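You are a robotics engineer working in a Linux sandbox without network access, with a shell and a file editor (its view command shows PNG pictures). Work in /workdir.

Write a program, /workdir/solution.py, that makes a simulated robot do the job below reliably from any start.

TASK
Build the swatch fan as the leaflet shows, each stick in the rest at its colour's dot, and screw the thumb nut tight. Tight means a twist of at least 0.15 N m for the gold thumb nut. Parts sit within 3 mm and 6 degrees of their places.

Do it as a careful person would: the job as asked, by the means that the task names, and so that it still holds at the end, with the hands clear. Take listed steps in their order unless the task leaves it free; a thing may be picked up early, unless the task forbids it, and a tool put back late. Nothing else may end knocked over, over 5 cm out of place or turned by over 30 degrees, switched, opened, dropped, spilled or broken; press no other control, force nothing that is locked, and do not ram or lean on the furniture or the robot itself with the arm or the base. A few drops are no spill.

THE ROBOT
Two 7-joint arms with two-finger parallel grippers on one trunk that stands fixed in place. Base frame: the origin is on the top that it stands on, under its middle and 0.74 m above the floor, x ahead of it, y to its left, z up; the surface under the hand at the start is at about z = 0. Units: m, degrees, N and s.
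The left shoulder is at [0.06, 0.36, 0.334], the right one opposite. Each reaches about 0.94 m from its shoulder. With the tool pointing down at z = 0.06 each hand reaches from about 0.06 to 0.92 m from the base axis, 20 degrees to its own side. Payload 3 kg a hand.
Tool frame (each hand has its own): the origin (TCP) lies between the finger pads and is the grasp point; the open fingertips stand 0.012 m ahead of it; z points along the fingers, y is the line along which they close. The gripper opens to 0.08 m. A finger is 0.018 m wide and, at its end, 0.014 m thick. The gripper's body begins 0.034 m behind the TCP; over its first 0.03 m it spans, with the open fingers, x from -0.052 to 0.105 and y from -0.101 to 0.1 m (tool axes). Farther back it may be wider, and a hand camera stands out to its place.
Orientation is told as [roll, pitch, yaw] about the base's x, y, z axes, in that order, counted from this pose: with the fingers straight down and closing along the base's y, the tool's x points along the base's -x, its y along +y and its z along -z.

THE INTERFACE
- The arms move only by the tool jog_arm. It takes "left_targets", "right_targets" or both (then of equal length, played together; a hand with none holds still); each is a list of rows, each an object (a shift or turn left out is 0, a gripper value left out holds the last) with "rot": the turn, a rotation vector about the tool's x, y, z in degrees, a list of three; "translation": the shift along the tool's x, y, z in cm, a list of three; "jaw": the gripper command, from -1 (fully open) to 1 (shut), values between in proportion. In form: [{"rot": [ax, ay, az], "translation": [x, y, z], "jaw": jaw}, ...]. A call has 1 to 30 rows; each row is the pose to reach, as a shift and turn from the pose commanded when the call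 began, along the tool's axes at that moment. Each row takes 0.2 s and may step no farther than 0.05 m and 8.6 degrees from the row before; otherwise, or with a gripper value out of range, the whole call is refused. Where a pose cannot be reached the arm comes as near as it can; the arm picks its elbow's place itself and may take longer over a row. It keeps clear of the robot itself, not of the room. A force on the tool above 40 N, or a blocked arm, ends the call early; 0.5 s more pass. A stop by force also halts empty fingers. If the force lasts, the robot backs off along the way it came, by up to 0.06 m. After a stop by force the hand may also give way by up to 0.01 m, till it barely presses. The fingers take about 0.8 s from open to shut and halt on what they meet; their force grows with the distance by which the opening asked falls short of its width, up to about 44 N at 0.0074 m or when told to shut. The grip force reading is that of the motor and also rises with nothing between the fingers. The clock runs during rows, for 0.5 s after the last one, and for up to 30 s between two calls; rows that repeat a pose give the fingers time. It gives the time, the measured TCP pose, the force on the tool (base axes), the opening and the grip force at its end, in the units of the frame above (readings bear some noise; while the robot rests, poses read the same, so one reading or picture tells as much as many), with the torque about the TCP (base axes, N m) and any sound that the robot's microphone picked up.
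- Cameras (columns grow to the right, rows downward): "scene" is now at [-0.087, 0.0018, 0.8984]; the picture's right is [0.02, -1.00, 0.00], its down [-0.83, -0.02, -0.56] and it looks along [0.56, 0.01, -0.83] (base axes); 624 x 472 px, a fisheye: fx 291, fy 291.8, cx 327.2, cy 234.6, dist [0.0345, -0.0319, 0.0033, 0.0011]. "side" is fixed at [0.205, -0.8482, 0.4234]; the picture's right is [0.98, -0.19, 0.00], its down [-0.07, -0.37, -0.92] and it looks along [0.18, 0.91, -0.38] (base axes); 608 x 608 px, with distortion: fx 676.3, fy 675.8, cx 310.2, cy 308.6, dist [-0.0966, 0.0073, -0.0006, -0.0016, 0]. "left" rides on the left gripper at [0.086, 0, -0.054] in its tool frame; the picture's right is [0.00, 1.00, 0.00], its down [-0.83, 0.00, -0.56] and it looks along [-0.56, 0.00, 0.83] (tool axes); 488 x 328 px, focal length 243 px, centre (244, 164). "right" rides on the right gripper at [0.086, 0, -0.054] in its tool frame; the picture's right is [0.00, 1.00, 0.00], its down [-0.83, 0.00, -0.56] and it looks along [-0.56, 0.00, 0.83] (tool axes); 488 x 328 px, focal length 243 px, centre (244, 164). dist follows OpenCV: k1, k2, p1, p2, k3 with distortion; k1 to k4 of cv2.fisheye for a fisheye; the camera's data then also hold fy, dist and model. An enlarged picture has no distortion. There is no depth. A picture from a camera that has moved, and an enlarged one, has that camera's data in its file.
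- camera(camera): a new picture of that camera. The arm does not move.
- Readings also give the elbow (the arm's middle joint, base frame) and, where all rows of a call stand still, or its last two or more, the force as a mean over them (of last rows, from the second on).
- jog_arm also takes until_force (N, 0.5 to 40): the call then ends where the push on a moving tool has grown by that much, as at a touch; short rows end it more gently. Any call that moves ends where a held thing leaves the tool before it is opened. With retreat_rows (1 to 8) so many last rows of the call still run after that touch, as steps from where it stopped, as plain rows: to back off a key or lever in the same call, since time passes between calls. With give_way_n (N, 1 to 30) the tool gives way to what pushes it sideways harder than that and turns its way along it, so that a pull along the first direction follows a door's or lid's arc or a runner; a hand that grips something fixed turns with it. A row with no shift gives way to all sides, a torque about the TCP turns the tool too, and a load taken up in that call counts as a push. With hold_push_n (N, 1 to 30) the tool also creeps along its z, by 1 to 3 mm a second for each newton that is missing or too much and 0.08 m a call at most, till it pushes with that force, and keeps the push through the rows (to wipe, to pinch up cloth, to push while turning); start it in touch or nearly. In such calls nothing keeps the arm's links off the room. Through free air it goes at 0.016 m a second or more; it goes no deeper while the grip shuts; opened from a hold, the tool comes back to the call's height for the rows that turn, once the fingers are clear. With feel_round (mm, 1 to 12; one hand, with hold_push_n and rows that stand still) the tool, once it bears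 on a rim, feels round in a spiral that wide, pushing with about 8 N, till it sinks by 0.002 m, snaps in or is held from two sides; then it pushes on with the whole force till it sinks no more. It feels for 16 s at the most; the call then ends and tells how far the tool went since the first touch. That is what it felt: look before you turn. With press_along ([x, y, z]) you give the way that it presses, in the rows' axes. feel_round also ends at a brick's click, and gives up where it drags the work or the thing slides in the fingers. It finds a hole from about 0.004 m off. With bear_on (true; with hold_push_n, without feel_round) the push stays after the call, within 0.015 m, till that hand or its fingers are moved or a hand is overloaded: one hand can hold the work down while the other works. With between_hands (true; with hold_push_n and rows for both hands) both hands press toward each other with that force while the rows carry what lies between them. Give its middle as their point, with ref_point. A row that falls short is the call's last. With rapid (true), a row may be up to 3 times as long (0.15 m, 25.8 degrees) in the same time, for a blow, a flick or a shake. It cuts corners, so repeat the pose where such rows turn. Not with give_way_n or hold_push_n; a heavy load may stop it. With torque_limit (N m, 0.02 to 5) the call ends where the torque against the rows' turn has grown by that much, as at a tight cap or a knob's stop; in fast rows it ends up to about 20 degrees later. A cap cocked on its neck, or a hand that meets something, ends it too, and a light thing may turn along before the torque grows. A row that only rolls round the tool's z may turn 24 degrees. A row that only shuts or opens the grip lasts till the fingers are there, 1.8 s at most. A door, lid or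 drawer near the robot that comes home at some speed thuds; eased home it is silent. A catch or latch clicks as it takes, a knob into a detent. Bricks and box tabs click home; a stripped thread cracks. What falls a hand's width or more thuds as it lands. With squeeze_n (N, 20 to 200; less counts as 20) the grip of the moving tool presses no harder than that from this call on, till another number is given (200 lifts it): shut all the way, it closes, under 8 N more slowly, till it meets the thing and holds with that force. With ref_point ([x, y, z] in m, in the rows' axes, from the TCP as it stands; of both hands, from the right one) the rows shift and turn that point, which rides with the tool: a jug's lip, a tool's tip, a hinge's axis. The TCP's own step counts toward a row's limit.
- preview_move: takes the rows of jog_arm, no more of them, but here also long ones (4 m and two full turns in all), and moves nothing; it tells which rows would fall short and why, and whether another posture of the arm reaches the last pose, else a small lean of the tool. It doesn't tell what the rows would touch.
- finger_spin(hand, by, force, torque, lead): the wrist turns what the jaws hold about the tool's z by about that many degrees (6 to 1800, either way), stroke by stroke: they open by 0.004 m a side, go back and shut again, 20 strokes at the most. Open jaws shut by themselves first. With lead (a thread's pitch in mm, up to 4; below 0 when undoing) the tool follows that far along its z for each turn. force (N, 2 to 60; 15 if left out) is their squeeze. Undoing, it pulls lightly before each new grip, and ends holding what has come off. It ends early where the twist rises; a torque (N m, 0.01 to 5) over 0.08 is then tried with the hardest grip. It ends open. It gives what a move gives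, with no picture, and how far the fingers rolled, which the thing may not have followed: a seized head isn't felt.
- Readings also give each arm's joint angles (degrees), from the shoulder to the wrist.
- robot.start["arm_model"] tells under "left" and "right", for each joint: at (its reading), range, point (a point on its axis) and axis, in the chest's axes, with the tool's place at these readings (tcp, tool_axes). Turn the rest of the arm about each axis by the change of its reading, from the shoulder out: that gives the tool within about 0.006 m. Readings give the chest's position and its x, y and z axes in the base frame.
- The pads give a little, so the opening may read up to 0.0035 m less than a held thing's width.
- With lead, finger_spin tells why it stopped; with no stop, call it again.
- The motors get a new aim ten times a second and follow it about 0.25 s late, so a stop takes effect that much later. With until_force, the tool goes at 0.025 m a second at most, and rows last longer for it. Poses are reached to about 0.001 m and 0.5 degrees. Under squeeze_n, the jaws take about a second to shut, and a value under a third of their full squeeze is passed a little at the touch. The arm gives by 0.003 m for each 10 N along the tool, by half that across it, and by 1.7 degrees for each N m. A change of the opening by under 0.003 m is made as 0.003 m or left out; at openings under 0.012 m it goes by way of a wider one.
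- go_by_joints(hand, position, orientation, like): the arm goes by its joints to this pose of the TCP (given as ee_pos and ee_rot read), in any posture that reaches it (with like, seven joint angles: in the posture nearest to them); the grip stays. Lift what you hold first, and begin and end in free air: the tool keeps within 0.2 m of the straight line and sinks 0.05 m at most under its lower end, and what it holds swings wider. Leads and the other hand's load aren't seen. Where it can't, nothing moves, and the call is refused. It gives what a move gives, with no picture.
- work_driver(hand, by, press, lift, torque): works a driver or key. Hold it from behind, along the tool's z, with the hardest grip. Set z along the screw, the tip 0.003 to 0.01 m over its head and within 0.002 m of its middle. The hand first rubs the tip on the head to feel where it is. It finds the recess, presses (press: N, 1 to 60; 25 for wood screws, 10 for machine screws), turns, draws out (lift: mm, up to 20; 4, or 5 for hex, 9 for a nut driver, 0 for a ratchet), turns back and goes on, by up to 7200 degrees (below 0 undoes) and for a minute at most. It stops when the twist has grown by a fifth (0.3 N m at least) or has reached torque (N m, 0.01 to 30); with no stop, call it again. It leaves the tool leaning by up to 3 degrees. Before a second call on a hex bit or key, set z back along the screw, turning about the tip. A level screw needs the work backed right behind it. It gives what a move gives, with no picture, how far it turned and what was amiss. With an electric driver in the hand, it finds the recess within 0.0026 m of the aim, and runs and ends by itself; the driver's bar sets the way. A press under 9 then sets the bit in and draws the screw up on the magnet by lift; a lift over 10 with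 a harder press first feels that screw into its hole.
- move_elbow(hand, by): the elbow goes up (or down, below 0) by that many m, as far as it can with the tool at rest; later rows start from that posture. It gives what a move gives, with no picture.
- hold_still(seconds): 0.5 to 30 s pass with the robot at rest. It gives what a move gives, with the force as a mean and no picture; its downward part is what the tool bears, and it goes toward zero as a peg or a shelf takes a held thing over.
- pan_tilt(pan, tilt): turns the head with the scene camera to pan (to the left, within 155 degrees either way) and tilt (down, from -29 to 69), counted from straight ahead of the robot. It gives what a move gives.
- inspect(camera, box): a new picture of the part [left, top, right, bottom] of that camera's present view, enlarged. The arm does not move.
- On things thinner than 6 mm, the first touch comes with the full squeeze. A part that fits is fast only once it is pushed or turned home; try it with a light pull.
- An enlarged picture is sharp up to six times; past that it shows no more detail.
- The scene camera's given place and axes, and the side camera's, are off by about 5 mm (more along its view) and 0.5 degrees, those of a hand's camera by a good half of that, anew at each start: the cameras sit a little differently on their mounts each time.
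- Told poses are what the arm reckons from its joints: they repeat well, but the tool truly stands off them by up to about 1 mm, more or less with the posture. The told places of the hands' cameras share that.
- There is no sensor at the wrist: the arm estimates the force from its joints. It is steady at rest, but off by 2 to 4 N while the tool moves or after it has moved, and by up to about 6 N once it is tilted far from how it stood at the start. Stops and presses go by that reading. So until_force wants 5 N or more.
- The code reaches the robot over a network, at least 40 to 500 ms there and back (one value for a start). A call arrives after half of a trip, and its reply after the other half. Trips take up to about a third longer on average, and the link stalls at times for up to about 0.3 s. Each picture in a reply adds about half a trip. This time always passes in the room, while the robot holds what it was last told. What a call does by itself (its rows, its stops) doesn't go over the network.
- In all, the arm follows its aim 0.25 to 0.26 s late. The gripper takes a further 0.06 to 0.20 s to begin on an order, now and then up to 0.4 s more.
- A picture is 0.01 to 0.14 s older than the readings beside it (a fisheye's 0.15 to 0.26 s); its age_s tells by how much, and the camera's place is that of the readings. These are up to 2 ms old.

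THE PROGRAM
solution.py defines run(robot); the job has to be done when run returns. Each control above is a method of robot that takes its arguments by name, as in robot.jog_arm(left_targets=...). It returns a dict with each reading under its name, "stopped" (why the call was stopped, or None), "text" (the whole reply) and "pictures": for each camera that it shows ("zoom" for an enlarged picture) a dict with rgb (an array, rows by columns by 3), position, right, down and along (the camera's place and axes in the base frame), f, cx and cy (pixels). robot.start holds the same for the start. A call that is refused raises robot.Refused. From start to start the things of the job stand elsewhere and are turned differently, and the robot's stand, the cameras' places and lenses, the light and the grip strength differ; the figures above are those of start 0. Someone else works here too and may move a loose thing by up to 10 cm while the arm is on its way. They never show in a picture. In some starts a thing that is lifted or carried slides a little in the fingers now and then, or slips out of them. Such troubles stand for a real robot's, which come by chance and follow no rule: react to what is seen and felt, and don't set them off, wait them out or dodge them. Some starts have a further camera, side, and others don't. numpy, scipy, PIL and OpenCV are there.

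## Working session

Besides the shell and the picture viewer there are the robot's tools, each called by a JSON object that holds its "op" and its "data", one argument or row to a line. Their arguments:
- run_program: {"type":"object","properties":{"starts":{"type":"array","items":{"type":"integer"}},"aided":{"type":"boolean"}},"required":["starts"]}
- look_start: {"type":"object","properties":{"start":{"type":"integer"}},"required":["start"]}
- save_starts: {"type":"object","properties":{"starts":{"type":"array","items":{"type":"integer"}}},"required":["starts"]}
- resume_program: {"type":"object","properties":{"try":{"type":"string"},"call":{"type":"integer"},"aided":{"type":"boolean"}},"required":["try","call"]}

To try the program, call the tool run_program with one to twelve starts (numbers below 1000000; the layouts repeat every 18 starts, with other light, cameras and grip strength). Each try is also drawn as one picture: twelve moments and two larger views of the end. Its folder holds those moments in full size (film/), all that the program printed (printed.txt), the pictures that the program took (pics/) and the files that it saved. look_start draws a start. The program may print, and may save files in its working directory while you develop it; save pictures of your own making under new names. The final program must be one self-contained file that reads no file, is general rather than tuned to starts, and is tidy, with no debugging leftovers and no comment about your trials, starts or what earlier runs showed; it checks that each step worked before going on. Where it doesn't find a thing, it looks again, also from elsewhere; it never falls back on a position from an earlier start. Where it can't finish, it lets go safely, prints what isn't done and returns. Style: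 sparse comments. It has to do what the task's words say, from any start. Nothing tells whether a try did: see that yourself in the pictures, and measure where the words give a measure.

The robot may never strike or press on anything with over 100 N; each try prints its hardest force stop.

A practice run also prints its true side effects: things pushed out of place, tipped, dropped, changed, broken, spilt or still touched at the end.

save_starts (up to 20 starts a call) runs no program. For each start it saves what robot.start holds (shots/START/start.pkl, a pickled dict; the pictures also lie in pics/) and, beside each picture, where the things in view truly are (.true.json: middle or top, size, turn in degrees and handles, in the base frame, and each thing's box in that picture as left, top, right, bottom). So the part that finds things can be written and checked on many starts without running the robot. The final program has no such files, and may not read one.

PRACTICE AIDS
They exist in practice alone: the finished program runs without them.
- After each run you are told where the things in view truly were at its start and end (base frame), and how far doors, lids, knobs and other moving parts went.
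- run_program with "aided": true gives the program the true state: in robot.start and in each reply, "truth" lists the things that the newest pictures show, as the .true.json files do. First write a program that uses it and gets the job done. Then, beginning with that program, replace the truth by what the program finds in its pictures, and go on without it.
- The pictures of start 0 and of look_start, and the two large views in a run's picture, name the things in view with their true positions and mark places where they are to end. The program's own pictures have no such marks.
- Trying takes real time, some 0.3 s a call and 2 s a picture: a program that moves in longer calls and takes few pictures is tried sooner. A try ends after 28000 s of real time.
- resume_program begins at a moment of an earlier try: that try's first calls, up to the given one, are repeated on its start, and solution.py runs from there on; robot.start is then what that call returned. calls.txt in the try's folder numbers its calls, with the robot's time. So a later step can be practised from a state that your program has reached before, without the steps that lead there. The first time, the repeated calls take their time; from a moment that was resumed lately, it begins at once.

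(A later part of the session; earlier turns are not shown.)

```bash
cd /workdir && cat runs/017_start3/printed.txt | grep -v '^  #' | cut -c1-250 
```

```text
[ 54.7  18.    7.3 145.1  -6.6  17.2 -38.2]
3 637.0 5 [ 264.   -45.9   59.5 -110.5] q7 -41.9 F [-1.2 -0.7  1.6] T [-0.14, 0.11, 0.22] 23.8 32.8 
       truth [('swatch', [0.317, -0.041, 0.028], -85.0), ('gold t', [0.264, -0.046, 0.052], 30.0), ('red di', [0.284, -0.101, 0.044], -160.0), ('orange', [0.306, -0.087, 0.041], -135.0)]
5 638.4 5 [ 264.   -45.9   59.5 -115.5] q7 -46.1 F [-0.2 -0.9  1.4] T [0.05, -0.04, 0.23] 23.8 33.1 
       truth [('swatch', [0.317, -0.041, 0.028], -85.0), ('gold t', [0.264, -0.046, 0.052], 25.0), ('red di', [0.284, -0.101, 0.044], -160.0), ('orange', [0.306, -0.087, 0.041], -135.0)]
7 639.7 5 [ 264.1  -45.7   59.5 -120.4] q7 -50.1 F [-0.8  1.4  1.9] T [-0.19, -0.01, 0.23] 23.8 33.5 
       truth [('swatch', [0.317, -0.041, 0.028], -85.0), ('gold t', [0.264, -0.046, 0.052], 21.0), ('red di', [0.284, -0.101, 0.044], -160.0), ('orange', [0.306, -0.087, 0.041], -135.0)]
9 641.0 5 [ 263.9  -45.9   59.5 -125.6] q7 -54.4 F [0.1 1.3 1.8] T [-0.16, 0.04, 0.18] 24.2 33.3 
       truth [('swatch', [0.317, -0.041, 0.028], -85.0), ('gold t', [0.264, -0.046, 0.052], 21.0), ('red di', [0.284, -0.101, 0.044], -160.0), ('orange', [0.306, -0.087, 0.041], -135.0)]
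11 642.4 5 [ 263.9  -45.8   59.5 -130.8] q7 -58.7 F [-1.1 -0.3  1.4] T [-0.1, -0.07, 0.19] 24.2 32.6 
       truth [('swatch', [0.317, -0.041, 0.028], -85.0), ('gold t', [0.264, -0.046, 0.052], 21.0), ('red di', [0.284, -0.101, 0.044], -160.0), ('orange', [0.306, -0.088, 0.041], -135.0)]
13 643.7 5 [ 264.   -45.6   59.6 -135.9] q7 -63.0 F [-0.6  1.7  1.8] T [-0.28, 0.01, 0.12] 24.2 32.9 
       truth [('swatch', [0.317, -0.041, 0.028], -85.0), ('gold t', [0.264, -0.046, 0.052], 21.0), ('red di', [0.284, -0.101, 0.044], -160.0), ('orange', [0.306, -0.088, 0.041], -135.0)]
15 645.0 5 [ 263.9  -45.7   59.6 -141. ] q7 -67.9 F [-0.8  0.2 -0.3] T [-0.1, -0.03, 0.11] 23.8 32.9 
       truth [('swatch', [0.317, -0.041, 0.028], -85.0), ('gold t', [0.264, -0.046, 0.052], 21.0), ('red di', [0.284, -0.101, 0.044], -160.0), ('orange', [0.306, -0.087, 0.041], -135.0)]
17 646.4 5 [ 264.   -45.6   59.6 -145.5] q7 -71.7 F [0.1 0.4 0.8] T [-0.24, 0.07, 0.16] 23.8 32.6 
       truth [('swatch', [0.317, -0.041, 0.028], -85.0), ('gold t', [0.264, -0.046, 0.052], 21.0), ('red di', [0.284, -0.101, 0.044], -160.0), ('orange', [0.306, -0.088, 0.041], -135.0)]
19 647.7 5 [ 264.   -45.6   59.6 -150.5] q7 -75.8 F [-0.3  0.2  0. ] T [-0.1, 0.07, 0.32] 23.8 32.9 
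       truth [('swatch', [0.317, -0.041, 0.028], -85.0), ('gold t', [0.264, -0.046, 0.052], 19.0), ('red di', [0.284, -0.101, 0.044], -161.0), ('orange', [0.306, -0.088, 0.041], -135.0)]
21 649.0 5 [ 264.4  -45.4   59.6 -155.6] q7 -80.0 F [-0.3  0.7  1.7] T [-0.08, -0.12, 0.27] 24.2 32.8 
       truth [('swatch', [0.317, -0.041, 0.028], -85.0), ('gold t', [0.264, -0.046, 0.052], 18.0), ('red di', [0.284, -0.101, 0.044], -161.0), ('orange', [0.306, -0.088, 0.041], -135.0)]
23 650.3 5 [ 263.9  -45.6   59.6 -160.7] q7 -84.2 F [-1.9  0.9  2.5] T [-0.05, -0.04, 0.14] 24.2 33.5 
       truth [('swatch', [0.317, -0.041, 0.028], -85.0), ('gold t', [0.264, -0.046, 0.052], 18.0), ('red di', [0.284, -0.101, 0.044], -161.0), ('orange', [0.306, -0.088, 0.041], -135.0)]
25 651.6 5 [ 264.5  -45.7   59.6 -165.5] q7 -88.4 F [-0.2  0.   1.8] T [-0.12, -0.02, 0.24] 24.2 32.8 
       truth [('swatch', [0.317, -0.041, 0.028], -85.0), ('gold t', [0.264, -0.046, 0.052], 18.0), ('red di', [0.284, -0.101, 0.044], -161.0), ('orange', [0.306, -0.088, 0.041], -135.0)]
27 653.1 5 [ 264.   -45.8   59.6 -170.7] q7 -92.6 F [-0.6 -0.4  1.7] T [-0.17, 0.01, 0.16] 23.8 32.8 
       truth [('swatch', [0.317, -0.041, 0.028], -85.0), ('gold t', [0.264, -0.046, 0.052], 18.0), ('red di', [0.284, -0.101, 0.044], -161.0), ('orange', [0.306, -0.088, 0.041], -135.0)]
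29 654.4 5 [ 264.2  -45.8   59.7 -175.6] q7 -96.7 F [-0.2  0.3  1.9] T [-0.2, -0.03, 0.06] 23.8 33.1 
       truth [('swatch', [0.317, -0.041, 0.028], -85.0), ('gold t', [0.264, -0.046, 0.052], 18.0), ('red di', [0.284, -0.101, 0.044], -161.0), ('orange', [0.306, -0.087, 0.041], -135.0)]
31 655.8 5 [264.4 -45.8  59.7 179.8] q7 -100.6 F [0.3 0.2 1.2] T [-0.14, 0.01, 0.39] 23.8 33.0 
       truth [('swatch', [0.317, -0.041, 0.028], -85.0), ('gold t', [0.264, -0.046, 0.052], 18.0), ('red di', [0.284, -0.101, 0.044], -161.0), ('orange', [0.306, -0.088, 0.041], -135.0)]
33 657.2 5 [264.1 -45.8  59.7 174.6] q7 -105.1 F [ 0.   0.3 -0.2] T [-0.1, 0.1, 0.39] 23.8 33.0 
       truth [('swatch', [0.317, -0.041, 0.028], -85.0), ('gold t', [0.264, -0.046, 0.052], 17.0), ('red di', [0.284, -0.101, 0.044], -161.0), ('orange', [0.306, -0.088, 0.041], -135.0)]
35 658.5 5 [264.4 -45.9  59.7 169.6] q7 -109.3 F [-0.5  0.   1.5] T [-0.08, -0.08, 0.22] 24.2 33.3 
       truth [('swatch', [0.317, -0.041, 0.028], -85.0), ('gold t', [0.264, -0.046, 0.052], 17.0), ('red di', [0.284, -0.101, 0.044], -161.0), ('orange', [0.306, -0.088, 0.041], -135.0)]
37 659.8 5 [264.4 -45.9  59.7 164.3] q7 -113.7 F [-1.1  1.7  2.4] T [-0.22, -0.08, 0.16] 24.2 32.4 
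       truth [('swatch', [0.317, -0.041, 0.028], -85.0), ('gold t', [0.264, -0.046, 0.052], 17.0), ('red di', [0.284, -0.101, 0.044], -161.0), ('orange', [0.306, -0.087, 0.041], -135.0)]
39 661.1 5 [264.4 -45.9  59.7 159.1] q7 -120.2 F [-0.9 -0.2  0.5] T [-0.19, -0.05, 0.04] 23.8 32.6 
       truth [('swatch', [0.317, -0.041, 0.028], -85.0), ('gold t', [0.264, -0.046, 0.052], 17.0), ('red di', [0.284, -0.101, 0.044], -161.0), ('orange', [0.306, -0.087, 0.041], -135.0)]
41 662.5 5 [264.3 -46.   59.7 154.1] q7 -124.3 F [-0.1  0.6  0.9] T [-0.15, -0.08, 0.13] 23.8 33.0 
       truth [('swatch', [0.317, -0.041, 0.028], -85.0), ('gold t', [0.264, -0.046, 0.052], 17.0), ('red di', [0.284, -0.101, 0.044], -161.0), ('orange', [0.306, -0.087, 0.041], -135.0)]
43 663.9 5 [264.5 -46.1  59.7 149.8] q7 -127.9 F [-0.5  0.1  1.6] T [0.05, -0.1, 0.22] 23.8 33.4 
       truth [('swatch', [0.317, -0.041, 0.028], -85.0), ('gold t', [0.264, -0.046, 0.052], 17.0), ('red di', [0.284, -0.101, 0.044], -161.0), ('orange', [0.306, -0.087, 0.041], -135.0)]
45 665.2 5 [264.4 -46.1  59.7 144.8] q7 -132.1 F [-0.8  0.3  0.1] T [-0.19, -0.05, 0.44] 23.8 32.9 
       truth [('swatch', [0.317, -0.041, 0.028], -85.0), ('gold t', [0.264, -0.046, 0.052], 16.0), ('red di', [0.284, -0.101, 0.044], -161.0), ('orange', [0.306, -0.087, 0.041], -135.0)]
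47 667.1 0 [264.4 -46.1  59.7 144.1] q7 -132.5 F [-1.2  1.9  0.1] T [-0.3, -0.04, 0.05] 33.9 0.0 
[0.05 0.05 0.05 0.05 0.05 0.05]
       truth [('swatch', [0.317, -0.041, 0.028], -85.0), ('gold t', [0.264, -0.046, 0.052], 16.0), ('red di', [0.284, -0.101, 0.044], -161.0), ('orange', [0.306, -0.087, 0.041], -135.0)]
```

```bash
cd /workdir && ls && cat build.sh && cat p1_see.py
```

```text
a.png
an1.py
an10.py
an2.py
an3.py
an4.py
an5.py
an6.py
an7.py
an8.py
an9.py
b.png
ba.pkl
ba2.pkl
build.sh
dev.py
exp1.py
kin.py
kin_core.py
lib0.py
m0.png
m1.png
m2.png
mont.py
p1_see.py
p2_arm.py
p3_job.py
pics
runs
sheet.py
shots
solution.py
start0
t1.py
t2.py
vl.py
#!/bin/bash
cd /workdir; cat p1_see.py p2_arm.py p3_job.py > solution.py
[ "$1" = dev ] && cat dev.py >> solution.py
python3 -c "import solution"
"""Builds the swatch fan: seven sticks over the post into their rests, then the thumb nut.

Lengths are in mm and angles in degrees. Poses are 4x4 matrices in the base frame.
"""
import cv2
import numpy as np
from scipy.ndimage import gaussian_filter1d, map_coordinates
from scipy.optimize import least_squares
from scipy.spatial.transform import Rotation

# The leaflet's order, from the lowest rest to the highest, with each colour's hue.
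HUES = {'purple': 270, 'blue': 226, 'teal': 180, 'green': 120, 'yellow': 50, 'orange': 17, 'red': 357}
ORDER = list(HUES)

# Stand: origin on the table under the post, x toward the middle dot.
PLATE_TOP, COLLAR_TOP, POST_TOP = 14.0, 24.0, 57.0
RIM, BACK, DOT_RING, REST_STEP = 140.9, 35.6, 133.0, 25.0
# Stick: origin in the middle of the eye on the top face, x toward the nail.
THICK, WIDTH = 3.0, 11.0
# Nut: origin in the middle of the top face.
NUT_HIGH, NUT_WIDE = 14.0, 25.0


class Trouble(Exception):
    """A step did not work."""


def pose(x=0.0, y=0.0, z=0.0, yaw=0.0, pitch=0.0, roll=0.0):
    out = np.eye(4)
    out[:3, :3] = Rotation.from_euler('xyz', [roll, pitch, yaw], degrees=True).as_matrix()
    out[:3, 3] = x, y, z
    return out


def parts_of(T):
    """The arguments of pose() that give T."""
    return np.r_[T[:3, 3], Rotation.from_matrix(T[:3, :3]).as_euler('xyz', degrees=True)[::-1]]


def inv(T):
    return np.linalg.inv(T)


def carry(T, points):
    return np.asarray(points, float) @ T[:3, :3].T + T[:3, 3]


def at_height(T, z):
    out = T.copy()
    out[2, 3] = z
    return out


def apart(A, B):
    """Distance and angle between two poses."""
    D = inv(A) @ B
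    return np.linalg.norm(D[:3, 3]), np.degrees(Rotation.from_matrix(D[:3, :3]).magnitude())


def wrap(angle):
    return (angle + 180) % 360 - 180


def rest_angle(index):
    return REST_STEP * (3 - index)


def seat(index):
    """The pose of a stick in its rest, relative to the stand."""
    return pose(z=COLLAR_TOP + THICK * (index + 1), yaw=rest_angle(index))


# ---------------------------------------------------------------- pictures

RED, WHITE, CHROMA = range(3)


class View:
    """A pinhole picture and the pose of its camera."""

    def __init__(self, picture, correction=np.eye(4), free_below=None):
        axes = np.array([picture['right'], picture['down'], picture['along']]).T
        self.told = np.eye(4)
        self.told[:3, :3] = Rotation.from_matrix(axes).as_matrix()
        self.told[:3, 3] = 1000 * np.asarray(picture['position'])
        self.camera = self.told @ correction
        self.f = picture['f']
        self.middle = np.array([picture['cx'], picture['cy']]) - 0.5
        self.rgb = np.asarray(picture['rgb'], np.float32)
        low, high = self.rgb.min(2), self.rgb.max(2)
        self.planes = np.array([self.rgb[..., 0], low, high - low])
        self.size = np.array(self.rgb.shape[1::-1])
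        self.last_row = self.size[1] if free_below is None else self.middle[1] + self.f * free_below

    def project(self, points, camera=None):
        local = carry(inv(self.camera if camera is None else camera), points)
        return self.middle + self.f * local[..., :2] / np.maximum(local[..., 2:], 1.0)

    def shows(self, pixels, margin=2):
        return ((pixels > margin) & (pixels < self.size - 1 - margin)).all(-1)

    def colours(self, points):
        pixels = self.project(points)
        return np.stack([map_coordinates(self.rgb[..., c], pixels[:, ::-1].T, order=1) for c in range(3)], 1)

    def plan(self, low, high, z, step):
        """The plane at height z as seen from above: its points, their colours, and which are in view."""
        x, y = np.meshgrid(np.arange(low[0], high[0], step), np.arange(low[1], high[1], step), indexing='ij')
        points = np.dstack([x, y, np.full_like(x, z)])
        pixels = self.project(points).astype(np.float32)
        blur = step * self.f / (self.camera[2, 3] - z) / 3
        rgb = cv2.GaussianBlur(self.rgb, (0, 0), max(blur, 0.3))
        rgb = cv2.remap(rgb, pixels[..., 0], pixels[..., 1], cv2.INTER_LINEAR, borderMode=cv2.BORDER_REPLICATE)
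        return points, rgb, self.shows(pixels) & (pixels[..., 1] < self.last_row)


# ---------------------------------------------------------------- edge models

def edges(points, normals, z, plane, sign, wall=0.0):
    """Rows of x, y, z, outward normal, picture plane, sign of its change (0: any), height of the wall below."""
    points = np.asarray(points, float)
    normals = np.broadcast_to(np.asarray(normals, float), points.shape)
    one = np.ones(len(points))
    return np.c_[points, z * one, normals, plane * one, sign * one, wall * one]


def arc(radius, angles, *rest, middle=(0, 0), inward=False):
    out = np.c_[np.cos(np.radians(angles)), np.sin(np.radians(angles))]
    return edges(np.add(middle, radius * out), -out if inward else out, *rest)


def line(start, end, count, normal, *rest):
    return edges(np.linspace(start, end, count), normal, *rest)


DOTS = np.array([carry(pose(yaw=rest_angle(i)), [DOT_RING, 0, PLATE_TOP]) for i in range(7)])

OUTLINE = np.vstack(
    [arc(RIM, np.arange(-88, 89, 2), PLATE_TOP, RED, 1, PLATE_TOP),
     line((-BACK, -132), (-BACK, 132), 45, (-1, 0), PLATE_TOP, RED, 1, PLATE_TOP)]
    + [line((-30, s * RIM), (0, s * RIM), 7, (0, s), PLATE_TOP, RED, 1, PLATE_TOP) for s in (1, -1)])

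STICK = np.vstack(
    [arc(8.5, np.arange(48, 313, 11), 0, WHITE, -1, THICK),
     arc(3.5, np.arange(0, 360, 18), 0, WHITE, -1, THICK, inward=True),
     line((40, -3), (40, 3), 7, (-1, 0), 0, WHITE, 1),
     line((80, -3), (80, 3), 5, (1, 0), 0, WHITE, 1)]
    + [line((a, s * 5.5), (b, s * 5.5), n, (0, s), 0, WHITE, -1, THICK)
       for s in (1, -1) for a, b, n in ((10, 37, 12), (83, 92, 4))]
    + [line((43, s * 4.5), (77, s * 4.5), 8, (0, s), 0, WHITE, 1) for s in (1, -1)])

NUT_HOLE = arc(3.3, np.arange(0, 360, 10), 0, RED, -1, inward=True)
NUT = np.vstack([NUT_HOLE, arc(11.9, np.arange(0, 360, 7), -0.6, CHROMA, 0, NUT_HIGH - 1)])


def stand_edges(covered):
    rings = [arc(5.0, np.arange(0, 360, 30), PLATE_TOP, CHROMA, -1, middle=dot[:2]) for dot in DOTS[covered:]]
    return np.vstack([OUTLINE] + rings)


class Trace:
    """The picture's edges near those of a model at a guessed pose."""

    def __init__(self, view, model, T, reach):
        points = model[:, :3].copy()
        normals = np.c_[model[:, 3:5], np.zeros(len(model))]
        sight = carry(inv(T), view.camera[:3, 3]) - points
        walled = (sight * normals).sum(1) / np.abs(sight[:, 2]) * model[:, 7]
        points[walled > 0, 2] -= model[walled > 0, 7]
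        pixels = view.project(carry(T, points))
        along = view.project(carry(T, points + np.cross(normals, [0, 0, 0.1]))) - pixels
        across = along[:, ::-1] * [1, -1] / (np.linalg.norm(along, axis=1, keepdims=True) + 1e-9)
        scale = 10 * ((view.project(carry(T, points + 0.1 * normals)) - pixels) * across).sum(1)
        across *= np.sign(scale)[:, None]
        span = np.clip(reach * np.abs(scale), 2, 40)
        steps = np.arange(-span.max() - 2, span.max() + 2, 0.5)
        samples = pixels[:, None] + across[:, None] * steps[:, None]
        planes = np.broadcast_to(model[:, 5:6], samples.shape[:2])
        profile = map_coordinates(view.planes, [planes, samples[..., 1], samples[..., 0]], order=1, mode='nearest')
        slope = 2 * gaussian_filter1d(profile, 1.8, axis=1, order=1)
        slope = np.where(model[:, 6:7], slope * model[:, 6:7], np.abs(slope))
        liking = slope * np.maximum(1 - 0.4 * (steps / span[:, None]) ** 2, 0) * (np.abs(steps) <= span[:, None])
        rows, best = np.arange(len(model)), liking.argmax(1).clip(1, len(steps) - 2)
        before, peak, after = (slope[rows, best + k] for k in (-1, 0, 1))
        shift = steps[best] + np.clip(0.25 * (before - after) / np.minimum(before - 2 * peak + after, -1e-6), -0.5, 0.5)
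        self.view, self.points, self.across, self.scale = view, points, across, np.abs(scale)
        self.found = pixels + across * shift[:, None]
        self.noise = max(0.4, 0.2 * reach * np.median(self.scale))
        self.in_view = view.shows(pixels)
        self.used = self.in_view & (peak > 2.0) & (np.abs(shift) < span)
        self.weight = np.where(walled > 0.25, 0.25, 1.0)

    def misses(self, T, camera=None):
        return ((self.view.project(carry(T, self.points), camera) - self.found) * self.across).sum(1)

    def residuals(self, T, camera=None):
        return (self.misses(T, camera) * self.weight)[self.used]

    def matched(self, T, slack):
        return self.used & (np.abs(self.misses(T)) < np.maximum(0.8, slack * self.scale) / self.weight ** 0.5)


def soften(residuals, scale):
    """Residuals whose squares grow only slowly beyond scale."""
    return np.sign(residuals) * scale * np.sqrt(np.log1p((residuals / scale) ** 2))


def fit(views, model, guess, spread, reaches):
    """Moves a model onto the pictures' edges. spread is the guess's doubt in the terms of pose()."""
    free = np.flatnonzero(spread)
    doubt = np.asarray(spread, float)[free]

    def moved(values):
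        change = np.zeros(6)
        change[free] = values * doubt
        return guess @ pose(*change)

    def residuals(values):
        T = moved(values)
        return np.concatenate([soften(t.residuals(T), t.noise) / t.noise for t in traces] + [values])

    values = np.zeros(len(free))
    for reach in reaches:
        traces = [Trace(view, model, moved(values), reach) for view in views]
        values = least_squares(residuals, values, method='lm', max_nfev=60).x
    return moved(values), traces[-1]


# ---------------------------------------------------------------- finding things

def peaks(scores, places, least, gap, count):
    """Indices of the best scores whose places lie apart."""
    chosen = []
    for i in np.argsort(-scores)[:2000]:
        if scores[i] < least or len(chosen) == count:
            break
        if all(np.linalg.norm(places[i] - places[j]) > gap for j in chosen):
            chosen.append(i)
    return chosen


def hsv(rgb):
    """Hue in degrees, saturation and value, along the first axis."""
    flat = cv2.cvtColor(np.asarray(rgb, np.float32).reshape(1, -1, 3), cv2.COLOR_RGB2HSV)
    return np.moveaxis(flat.reshape(np.shape(rgb)), -1, 0)


def colour_name(hue):
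    return min(HUES, key=lambda name: abs(wrap(hue - HUES[name])))


def track_stand(view, guess, covered, spread=(8, 8, 1, 3, 0, 0), reaches=(8, 4, 2, 1.5)):
    """The stand's pose near a guess, or None. The first dots may be covered by sticks."""
    T, trace = fit([view], stand_edges(covered), guess, spread, reaches)
    good, seen = trace.matched(T, 1.2), trace.in_view
    rim, back, dots = slice(0, 89), slice(89, len(OUTLINE)), slice(len(OUTLINE), None)
    round_dots = good[dots].reshape(-1, 12).sum(1) >= 8
    hues = hsv(view.colours(carry(T, DOTS)))[0]
    right = np.array([colour_name(hue) == name for hue, name in zip(hues, ORDER)])[covered:]
    agreeing = (round_dots & right).sum() - (round_dots & ~right).sum()
    rim_holds = good[rim].sum() >= max(20, 0.45 * seen[rim].sum())
    back_holds = good[back].sum() >= max(10, 0.4 * seen[back].sum())
    enough = (1 if covered < 4 else 0) if back_holds else 2
    return T if rim_holds and agreeing >= enough else None


def find_stand(view, covered, low, high, step=4.0):
    """The stand's pose, from its dark outline and its row of dots."""
    points, rgb, seen = view.plan(low, high, PLATE_TOP, step)
    slope = np.array(np.gradient(cv2.GaussianBlur(np.log(rgb[..., 0] + 10), (0, 0), 0.8)))
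    slope *= cv2.erode(seen.astype(np.uint8), np.ones((5, 5))) / np.maximum(np.hypot(*slope), 0.15)
    hue, tint, value = hsv(rgb)
    chroma = (tint * value).clip(0, 255).astype(np.uint8)
    spot = seen * (1 - (cv2.medianBlur(chroma, 7) + 8.0) / (chroma + 8.0)).clip(0)
    spots = [cv2.dilate(spot * (np.abs(wrap(hue - HUES[name])) < 20), np.ones((3, 3))) for name in ORDER]
    half = int(150 / step) + 1
    scores, yaws = np.zeros(seen.shape), np.zeros(seen.shape)
    for yaw in range(0, 360, 3):
        turn = pose(yaw=yaw)[:2, :2]
        cells = tuple(np.rint(OUTLINE[:, :2] @ turn.T / step + half).astype(int).T)
        shifts = np.rint(DOTS[:, :2] @ turn.T / step).astype(int)
        score = sum(0.06 * np.roll(image, -shift, (0, 1)) for image, shift in zip(spots, shifts))
        for axis in (0, 1):
            kernel = np.zeros((2 * half + 1, 2 * half + 1))
            np.add.at(kernel, cells, OUTLINE[:, 3:5] @ turn[axis] / len(OUTLINE))
            score = score + cv2.filter2D(slope[axis], -1, kernel, borderType=cv2.BORDER_CONSTANT)
        yaws[score > scores] = yaw
        scores = np.maximum(scores, score)
    places = points.reshape(-1, 3)[:, :2]
    for i in peaks(scores.ravel(), places, 0.3, 20, 3):
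        T = track_stand(view, pose(*places[i], 0, yaws.flat[i]), covered, (8, 8, 8, 4, 0.3, 0.3))
        if T is not None:
            return T
    return None


def stick_colour(view, T):
    """The name of the colour on a stick's label, judged against its white shaft."""
    label = np.median(view.colours(carry(T, [[x, 0, 0] for x in range(46, 76, 3)])), 0)
    white = np.median(view.colours(carry(T, [[x, 0, 0] for x in (26, 30, 34, 85, 88, 91)])), 0) + 1
    hue, tint, _ = hsv(label / np.sqrt(white / white.max() / [1.0, 0.96, 0.9]))
    return colour_name(hue) if tint > 0.25 else None


def track_stick(view, guess, spread, reaches, model=STICK, least=0.6):
    T, trace = fit([view], model, guess, spread, reaches)
    good = trace.matched(T, 0.5)
    ends = np.abs(model[:, 4]) < 0.5
    if good.sum() < least * max(trace.in_view.sum(), 0.7 * len(model)) or good[ends].sum() < 4:
        return None
    return T


def find_sticks(view, low, high, z, step=1.5):
    """Rough poses of the sticks in view by colour, from their pattern of white and coloured parts."""
    points, rgb, seen = view.plan(low, high, z, step)
    white = rgb.min(2)
    around = cv2.medianBlur(white.clip(0, 255).astype(np.uint8), 25)
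    cells = np.argwhere(seen & (white > 1.2 * around + 8) & (white > 0.55 * rgb.max(2)))
    cells = cells[(cells.sum(1) % 2 == 0)]
    level = np.log(white + 12)
    tint = 1 - white / (rgb.max(2) + 1)
    groups = {'shaft': [(x, 0) for x in (11, 17, 23, 29, 35)] + [(0, 6), (0, -6)], 'gap': [(85, 0), (91, 0)],
              'label': [(x, y) for x in (45, 60, 75) for y in (2, -2)], 'nail': [(103, 3), (103, -3), (114, 0)],
              'left': [(x, 10) for x in (15, 33, 88)], 'right': [(x, -10) for x in (15, 33, 88)]}
    scores, yaws = np.zeros(len(cells)), np.zeros(len(cells))
    for yaw in range(0, 360, 3):
        turn = pose(yaw=yaw)[:2, :2]

        def mean(image, name):
            offsets = np.rint((np.array(groups[name]) - [35, 0]) @ turn.T / step).astype(int)
            index = (cells[:, None] + offsets).clip(0, np.array(seen.shape) - 1)
            return image[index[..., 0], index[..., 1]].mean(1)

        shaft, gap, label = mean(level, 'shaft'), mean(level, 'gap'), mean(level, 'label')
        score = np.min([shaft - label, gap - label, gap - mean(level, 'nail'),
                        1.5 * ((shaft + gap) / 2 - np.maximum(mean(level, 'left'), mean(level, 'right'))),
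                        2.5 * (mean(tint, 'label') - mean(tint, 'shaft'))], 0)
        yaws[score > scores] = yaw
        scores = np.maximum(scores, score)
    places = points[cells[:, 0], cells[:, 1]]
    found = {}
    for i in peaks(scores, places, 0.3, 12, 14):
        guess = pose(*places[i], yaws[i]) @ pose(-35)
        T = track_stick(view, guess, (5, 3, 12, 3, 5, 0), (6, 3, 2, 1), least=0.5)
        colour = None if T is None else stick_colour(view, T)
        if colour:
            found.setdefault(colour, T)
    return found


def track_nut(views, guess, spread, reaches):
    T = fit(views, NUT, guess, spread, reaches)[0]
    T, hole = fit(views, NUT_HOLE, T, spread, (1, 0.6))
    rim = Trace(views[-1], NUT[len(NUT_HOLE):], T, 1.5)
    return T if hole.matched(T, 0.3).mean() > 0.65 and rim.matched(T, 0.9).mean() > 0.35 else None


def find_nut(view, low, high, z, step=1.0):
    """The nut's rough pose, from its round gold face and dark hole."""
    points, rgb, seen = view.plan(low, high, z, step)
    hue, tint, value = hsv(rgb)
    cells = np.argwhere(seen & (value < 0.85 * cv2.medianBlur(value.clip(0, 255).astype(np.uint8), 15)))
    if not len(cells):
        return None

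    def ring(image, radius):
        angles = np.arange(12) * np.pi / 6
        offsets = np.rint(radius / step * np.c_[np.cos(angles), np.sin(angles)]).astype(int)
        index = (cells[:, None] + offsets).clip(0, np.array(seen.shape) - 1)
        return image[index[..., 0], index[..., 1]]

    gold, level = tint * (np.abs(hue - 44) < 16), np.log(rgb + 10)
    face = np.sort(np.c_[ring(gold, 6), ring(gold, 9)], 1)[:, 3]
    hole = ring(level[..., 0], 5.5).min(1) - ring(level[..., 0], 1.5).mean(1)
    rim = np.sort(np.linalg.norm(ring(level, 9) - ring(level, 15), axis=2), 1)[:, 5]
    scores = np.min([2 * (face - 0.15), 1.5 * hole, rim], 0)
    places = points[cells[:, 0], cells[:, 1]]
    best = peaks(scores, places, 0.25, 10, 1)
    return pose(*places[best[0]]) if best else None


def find_post_tip(view, guess, step=0.1):
    """The middle of the post's flat, chamfered tip near a guess, and how clearly it stands out."""
    points, rgb, _ = view.plan(guess[:2] - 6, guess[:2] + 6, guess[2], step)
    down, across = np.gradient(cv2.GaussianBlur(np.log(rgb + 20), (0, 0), 1.2), axis=(0, 1))
    score = 0
    for angle in np.radians(np.arange(0, 360, 7.5)):
        c, s = np.cos(angle), np.sin(angle)
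        radial = np.linalg.norm(c * down + s * across, axis=2)
        radial = radial / (radial + 0.02)
        for radius, weight in ((2.0, 1.0), (1.4, -0.5), (0.9, -0.5)):
            score = score + weight / 48 * np.roll(radial, (-round(radius * c / step), -round(radius * s / step)), (0, 1))
    score[np.linalg.norm(points - guess, axis=2) > 2.5] = -1
    best = np.unravel_index(score.argmax(), score.shape)
    return points[best], score[best]
```

```bash
cd /workdir && cat p2_arm.py && cat p3_job.py
```

```text
# ---------------------------------------------------------------- arms

# A hand's pose is that of an upright frame at the TCP whose x points away from its camera.
DOWN = np.diag([-1.0, 1.0, -1.0])
FINGER = 12.0
HOVER, HIGH = 115.0, 310.0


class Chain:
    """An arm's joints, for choosing its posture."""

    def __init__(self, start, name, side):
        model, chest = start['arm_model'][name], np.array(start['chest position'])
        self.side = side
        self.at, self.axes = np.array(model['at']), np.array(model['axis'])
        self.low, self.high = np.array(model['range']).T
        self.points = 1000 * (np.array(model['point']) + chest)
        self.tcp, self.tool = 1000 * (np.array(model['tcp']) + chest), np.array(model['tool_axes']).T @ DOWN

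    def forward(self, joints):
        """The hand's place and axes, and the place of each joint."""
        axes, shift, places = np.eye(3), np.zeros(3), []
        for point, axis, angle in zip(self.points, self.axes, np.radians(joints - self.at)):
            places.append(axes @ point + shift)
            axes = axes @ cv2.Rodrigues(axis * angle)[0]
            shift = places[-1] - axes @ point
        return axes @ self.tcp + shift, axes @ self.tool, places

    def strain(self, joints, places):
        """Grows with a twisted arm, and near joint limits, the head's pole, the side wall and the table."""
        room = np.minimum(joints - self.low, self.high - joints)
        elbow, forearm = places[3], np.linspace(places[3], places[4], 4)
        pole = np.hypot(forearm[:, 0] + 0.12 * forearm[:, 2], forearm[:, 1])
        shoulder = np.linalg.norm(places[4][:2] - self.points[0, :2] * [1, -1])
        excess = np.r_[([15, 12, 15, 6, 15, 12, 14] - room) / 3, (48 - joints[3]) / 5, (170 - pole) / 20,
                       (190 - shoulder) / 5,
                       (abs(elbow[1]) - 480) / 20, (420 - elbow[2]) / 30]
        return np.r_[joints[[2, 4]] / 60, excess.clip(0)]

    def solve(self, T, seed):
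        """The strain and the joint angles of an easy posture near seed."""
        def misses(joints):
            place, axes, places = self.forward(joints)
            return np.r_[(place - T[:3, 3]) / 2, 200 * cv2.Rodrigues(axes @ T[:3, :3].T)[0].ravel(),
                         self.strain(joints, places)]

        best = least_squares(misses, np.clip(seed, self.low + 2, self.high - 2), bounds=(self.low, self.high),
                             max_nfev=60, ftol=1e-4)
        return 2 * best.cost, best.x

    def easiest(self, T):
        x, y = T[:2, 3] - self.points[0, :2]
        bearing = np.degrees(np.arctan2(y, x))
        wrist = wrap(self.side * (parts_of(T)[3] - bearing) + 45) - 45
        wrists = [w for w in (wrist, wrist - 360, wrist + 360) if -300 < w < 210]
        seeds = [[-self.side * bearing - swivel, -10 - abs(swivel) / 2, swivel, 125, swivel / 2, 60, w]
                 for swivel in (0, -60, 60) for w in wrists]
        return min((self.solve(T, seed) for seed in seeds), key=lambda found: found[0])


class Arm:
    def __init__(self, robot, name):
        self.robot, self.name = robot, name
        self.side = 1 if name == 'left' else -1
        self.chain = Chain(robot.start, name, self.side)
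        self.read(robot.start)
        self.aim = self.pose
        self.lens = View(robot.camera(camera=name)['pictures'][name])
        self.mount = inv(self.pose) @ self.lens.told
        self.correction, self.calibrated = np.eye(4), False
        self.rest = pose(570, 360 * self.side, HIGH + 20)
        self.gate = pose(320, 50 * self.side, HIGH)

    def read(self, reply):
        self.pose = pose(*1000 * np.array(reply[self.name + '_ee_pos']), *reply[self.name + '_ee_rot'][::-1])
        self.joints = np.array(reply[self.name + '_joint angles'])
        self.opening = 1000 * reply[self.name + '_opening']
        self.force = np.array(reply[self.name + '_force'])
        self.stopped = reply['stopped']
        return reply

    def arrived(self, reply, goal):
        there = not reply['stopped'] and max(apart(self.pose, goal)) < 3
        self.aim = goal if there else self.pose
        return there

    def move(self, goal, step=20.0, settle=1, opening=None, **options):
        """Goes straight to a pose, in rows of about step mm. Tells whether it got there."""
        change = inv(self.aim) @ goal
        shift = DOWN @ change[:3, 3]
        turn = DOWN @ Rotation.from_matrix(change[:3, :3]).as_rotvec(degrees=True)
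        count = np.ceil(max(np.linalg.norm(shift) / step, np.linalg.norm(turn) / min(8, step / 2)))
        count = int(np.clip(count, 1, 30 - settle))
        grip = {} if opening is None else {'jaw': 1 - opening / 40}
        rows = [dict(rot=(turn * part).tolist(), translation=(shift * part / 10).tolist(), **grip)
                for part in np.minimum(np.arange(1, count + settle + 1) / count, 1)]
        return self.arrived(self.read(self.robot.jog_arm(**{self.name + '_targets': rows}, **options)), goal)

    def grip(self, opening):
        self.move(self.aim, settle=3, opening=opening)

    def rise(self, z, step=20.0):
        if self.aim[2, 3] < z - 1:
            self.move(at_height(self.aim, z), step)

    def swing(self, T, joints):
        """Goes to a pose by the joints. Tells whether the robot found a way."""
        try:
            reply = self.read(self.robot.go_by_joints(
                hand=self.name, position=(T[:3, 3] / 1000).tolist(), orientation=parts_of(T)[:2:-1].tolist(),
                like=joints.tolist()))
        except self.robot.Refused:
            return False
        return self.arrived(reply, T)

    def travel(self, goal, posture=None):
        """Goes through free air to a pose and posture, in stages that stay near the straight line."""
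        first, start = self.joints, parts_of(self.pose)
        last = (self.chain.easiest(goal) if posture is None else self.chain.solve(goal, posture))[1]
        count = int(np.max(np.abs(last - first) / [30, 30, 40, 30, 40, 40, 120])) + 1
        for part in np.arange(1, count + 1) / count:
            joints = first + (last - first) * part
            stage = start + (parts_of(goal) - start) * part
            if part < 1:
                axes = self.chain.forward(joints)[1]
                stage[3] = np.degrees(np.arctan2(axes[1, 0], axes[0, 0]))
            there = self.swing(pose(*stage), joints) or not self.stopped and self.move(pose(*stage), 15)
            if self.stopped or part == 1 and not there:
                raise Trouble(f'the {self.name} arm did not get to its goal')

    @property
    def parked(self):
        return apart(self.pose, self.rest)[0] < 20

    def park(self):
        if not self.parked:
            self.rise(HOVER)
            self.travel(self.gate)
            self.travel(self.rest)

    def look(self, at=None, zoom=3.0):
        """A view from the hand's camera, whole or enlarged about a point."""
        if at is None:
            picture = self.robot.camera(camera=self.name)['pictures'][self.name]
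        else:
            half = self.lens.size / zoom / 2
            middle = self.lens.project(at, self.pose @ self.mount @ self.correction).clip(half, self.lens.size - half)
            box = [int(round(edge)) for edge in (*middle - half, *middle + half)]
            picture = self.robot.inspect(camera=self.name, box=box)['pictures']['zoom']
        view = View(picture, self.correction, free_below=0.26)
        view.hand = view.told @ inv(self.mount)
        return view


# ---------------------------------------------------------------- the job

TABLE = (60, -600), (430, 600)
STICK_HOLD = pose(70, 0, 4)
NUT_HOLD = pose(0, 0, 1)
HELD_STICK = STICK[(STICK[:, 0] < 56) | (STICK[:, 0] > 79)]


def camera_correction(views, stands, covered):
    """How a hand's camera truly sits, from views of the stand at different turns of the hand."""
    model = stand_edges(covered)
    traces = [Trace(view, model, T, 1.5) for view, T in zip(views, stands)]
    weight = np.where(model[:, 5] == CHROMA, 1.0, 0.3)
    doubt = np.array([5, 5, 5, 0.35, 0.35, 0.35])

    def unpack(values):
        return pose(*values[:6] * doubt), pose(values[6], values[7], 0, values[8])

    def misses(values):
        correction, stand = unpack(values)
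        return np.concatenate([t.residuals(stand, t.view.told @ correction) * weight[t.used] for t in traces])

    values = np.r_[np.zeros(6), parts_of(stands[-1])[[0, 1, 3]]]
    values = least_squares(lambda v: np.r_[misses(v), v[:6]], values).x
    values = least_squares(lambda v: np.r_[soften(misses(v), 0.5), v[:6]], values).x
    return *unpack(values), np.percentile(np.abs(misses(values)), 80)


class Job:
    def __init__(self, robot):
        self.robot = robot
        self.arms = [Arm(robot, 'left'), Arm(robot, 'right')]
        self.places = {}
        self.seated = 0

    def survey(self):
        """Looks over the table with the head's camera."""
        for arm in self.arms:
            arm.park()
        self.robot.pan_tilt(pan=0, tilt=66)
        for box in ([150, 130, 504, 340], [150, 180, 290, 320], [364, 180, 504, 320], [257, 180, 397, 320]):
            view = View(self.robot.inspect(camera='scene', box=box)['pictures']['zoom'])
            found = find_sticks(view, *TABLE, 20)
            found['nut'] = find_nut(view, *TABLE, 22)
            found['stand'] = find_stand(view, self.seated, *TABLE)
            self.places.update({name: pose(*parts_of(T)[:2], 0 if name == 'stand' else 20, parts_of(T)[3])
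                                for name, T in found.items() if T is not None})

    def bring(self, arm, goal, posture=None):
        """Takes a hand to a pose over the table, with the other hand out of the way."""
        for other in self.arms:
            if other is not arm:
                other.park()
        if arm.parked:
            arm.travel(arm.gate)
        arm.rise(HOVER)
        arm.travel(goal, posture)

    def see_stand(self, view):
        T = track_stand(view, self.places['stand'], self.seated, (8, 8, 5, 3, 0, 0))
        if T is None:
            T = find_stand(view, self.seated, *TABLE)
        if T is None:
            raise Trouble('the stand is not in view')
        self.places['stand'] = pose(*parts_of(T)[:2], 0, parts_of(T)[3])
        return T

    def calibrate(self, arm):
        for _ in range(3):
            views, stands = [], []
            for yaw, height, ahead in ((0, 215, -20), (-70, 175, -25), (0, 175, -60), (70, 175, -25)):
                middle = carry(self.places['stand'], [50, 0, 0])
                self.bring(arm, pose(*middle[:2], height, yaw - 20 * arm.side) @ pose(ahead))
                views.append(arm.look())
                stands.append(self.see_stand(views[-1]))
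            correction, stand, miss = camera_correction(views, stands, self.seated)
            if miss < 0.8:
                arm.correction, arm.calibrated, self.places['stand'] = correction, True, stand
                return
        raise Trouble(f'the {arm.name} camera could not be calibrated')

    def choose(self, *poses):
        """The arm that reaches all these poses most easily."""
        return min(self.arms, key=lambda arm: sum(arm.chain.easiest(T)[0] for T in poses))

    def see_stick(self, view, colour):
        T = track_stick(view, self.places[colour], (5, 4, 3, 3, 3, 0), (8, 4, 2, 1))
        if T is None or stick_colour(view, T) != colour:
            T = find_sticks(view, *TABLE, 20).get(colour)
        if T is None:
            raise Trouble(f'the {colour} stick is not in view')
        self.places[colour] = T
        return T

    def held_stick(self, view):
        T = track_stick(view, view.hand @ self.held, (3, 1, 2, 2, 4, 0), (4, 2, 1), HELD_STICK)
        if T is None:
            raise Trouble('the stick is not in the fingers')
        self.held = inv(view.hand) @ T
        return T

    def take_stick(self, arm, colour):
        def grasp():
            x, y, z, yaw = parts_of(self.places[colour] @ STICK_HOLD)[:4]
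            return pose(x, y, z, yaw)

        self.bring(arm, at_height(grasp(), HOVER), arm.chain.easiest(grasp())[1])
        arm.grip(26)
        self.see_stick(arm.look(), colour)
        arm.move(at_height(grasp(), 55))
        self.see_stick(arm.look(), colour)
        if not arm.move(grasp(), 3, until_force=7):
            raise Trouble('touched')
        self.see_stick(arm.look(), colour)
        arm.grip(0)
        self.held = inv(STICK_HOLD)
        arm.rise(60, 8)
        self.held_stick(arm.look())

    def seat_stick(self, arm, index):
        def over(z):
            return self.places['stand'] @ at_height(seat(index), z) @ inv(self.held)

        low = seat(index)[2, 3]
        above = POST_TOP + THICK + 4
        self.bring(arm, over(HOVER), arm.chain.easiest(over(low))[1])
        view = arm.look()
        self.held_stick(view)
        self.see_stand(view)
        arm.move(over(above) @ pose(0, 16), 10, 2)
        view = arm.look()
        self.held_stick(view)
        self.see_stand(view)
        guess = carry(self.places['stand'], [0, 0, POST_TOP])
        tip, clear = find_post_tip(arm.look(guess), guess)
        print('tip', tip - guess, clear)
        self.places['stand'][:2, 3] = tip[:2]
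        arm.move(over(above), 2, 2)
        T = self.held_stick(arm.look())
        print('eye-post', T[:3, 3] - tip)
        arm.move(over(POST_TOP - 2), 1, until_force=6)
        T = self.held_stick(arm.look())
        print('eye-post', T[:3, 3] - tip)
        arm.move(over(low), 1.5, until_force=6)
        T = self.held_stick(arm.look())
        print('eye-post', T[:3, 3] - tip)
        arm.grip(15)
        arm.rise(80, 5)
        view = arm.look()
        self.seated += 1
        stand = self.see_stand(view)
        T = track_stick(view, stand @ seat(index), (2, 2, 2, 2, 2, 0), (3, 2, 1))
        print('seat', None if T is None else parts_of(inv(stand @ seat(index)) @ T))

    def see_nut(self, *views):
        T = track_nut(views, self.places['nut'], (3, 3, 3, 0, 0, 0), (4, 2))
        if T is None:
            raise Trouble('the nut is not in view')
        self.places['nut'] = T
        return T

    def take_nut(self, arm, yaw):
        def grasp():
            return pose(*self.places['nut'][:3, 3], yaw) @ NUT_HOLD

        def close_up():
            return arm.look(self.places['nut'][:3, 3], 4)

        self.bring(arm, at_height(grasp(), HOVER), arm.chain.easiest(grasp())[1])
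        arm.grip(38)
        self.places['nut'] = find_nut(arm.look(), *TABLE, 22)
        high = close_up()
        self.see_nut(high)
        arm.move(at_height(grasp(), 45), 8)
        self.see_nut(high, close_up())
        if not arm.move(grasp(), 2, until_force=7):
            raise Trouble('touched')
        self.see_nut(close_up())
        arm.grip(0)
        arm.rise(60, 8)
        self.places['nut'] = arm.pose @ inv(NUT_HOLD)
        self.see_nut(close_up())

    def screw_nut(self, arm, yaw):
        def over(z):
            return pose(*self.places['stand'][:2, 3], z, yaw)

        self.bring(arm, over(HOVER) @ pose(40), arm.chain.easiest(over(60))[1])
        self.see_stand(arm.look())
        arm.move(over(80) @ pose(30), 8, 2)
        self.see_stand(arm.look())
        guess = carry(self.places['stand'], [0, 0, POST_TOP])
        tip, clear = find_post_tip(arm.look(guess, 4), guess)
        print('tip', tip - guess, clear)
        self.places['stand'][:2, 3] = tip[:2]
        arm.move(over(76), 2, 2)
        self.places['nut'] = arm.pose @ inv(NUT_HOLD)
        self.see_nut(arm.look(self.places['nut'][:3, 3], 4))
        arm.move(over(58), 0.7, until_force=6)
        self.places['nut'] = arm.pose @ inv(NUT_HOLD)
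        self.see_nut(arm.look(self.places['nut'][:3, 3], 4))
        for _ in range(5):
            reply = arm.read(self.robot.finger_spin(hand=arm.name, by=1080, torque=0.25, lead=1.0))
            print(list(reply))
            arm.look()
            arm.look(arm.pose[:3, 3])

    def work(self):
        for arm in self.arms:
            arm.rise(HIGH)
            arm.move(arm.rest, 35)
        self.survey()
        for index, colour in enumerate(ORDER):
            arm = self.choose(self.places[colour] @ STICK_HOLD, self.places['stand'] @ seat(index) @ STICK_HOLD)
            print(colour, arm.name)
            if not arm.calibrated:
                self.calibrate(arm)
            self.take_stick(arm, colour)
            self.seat_stick(arm, index)
        for arm in self.arms:
            arm.park()


def run(robot):
    Job(robot).work()
```

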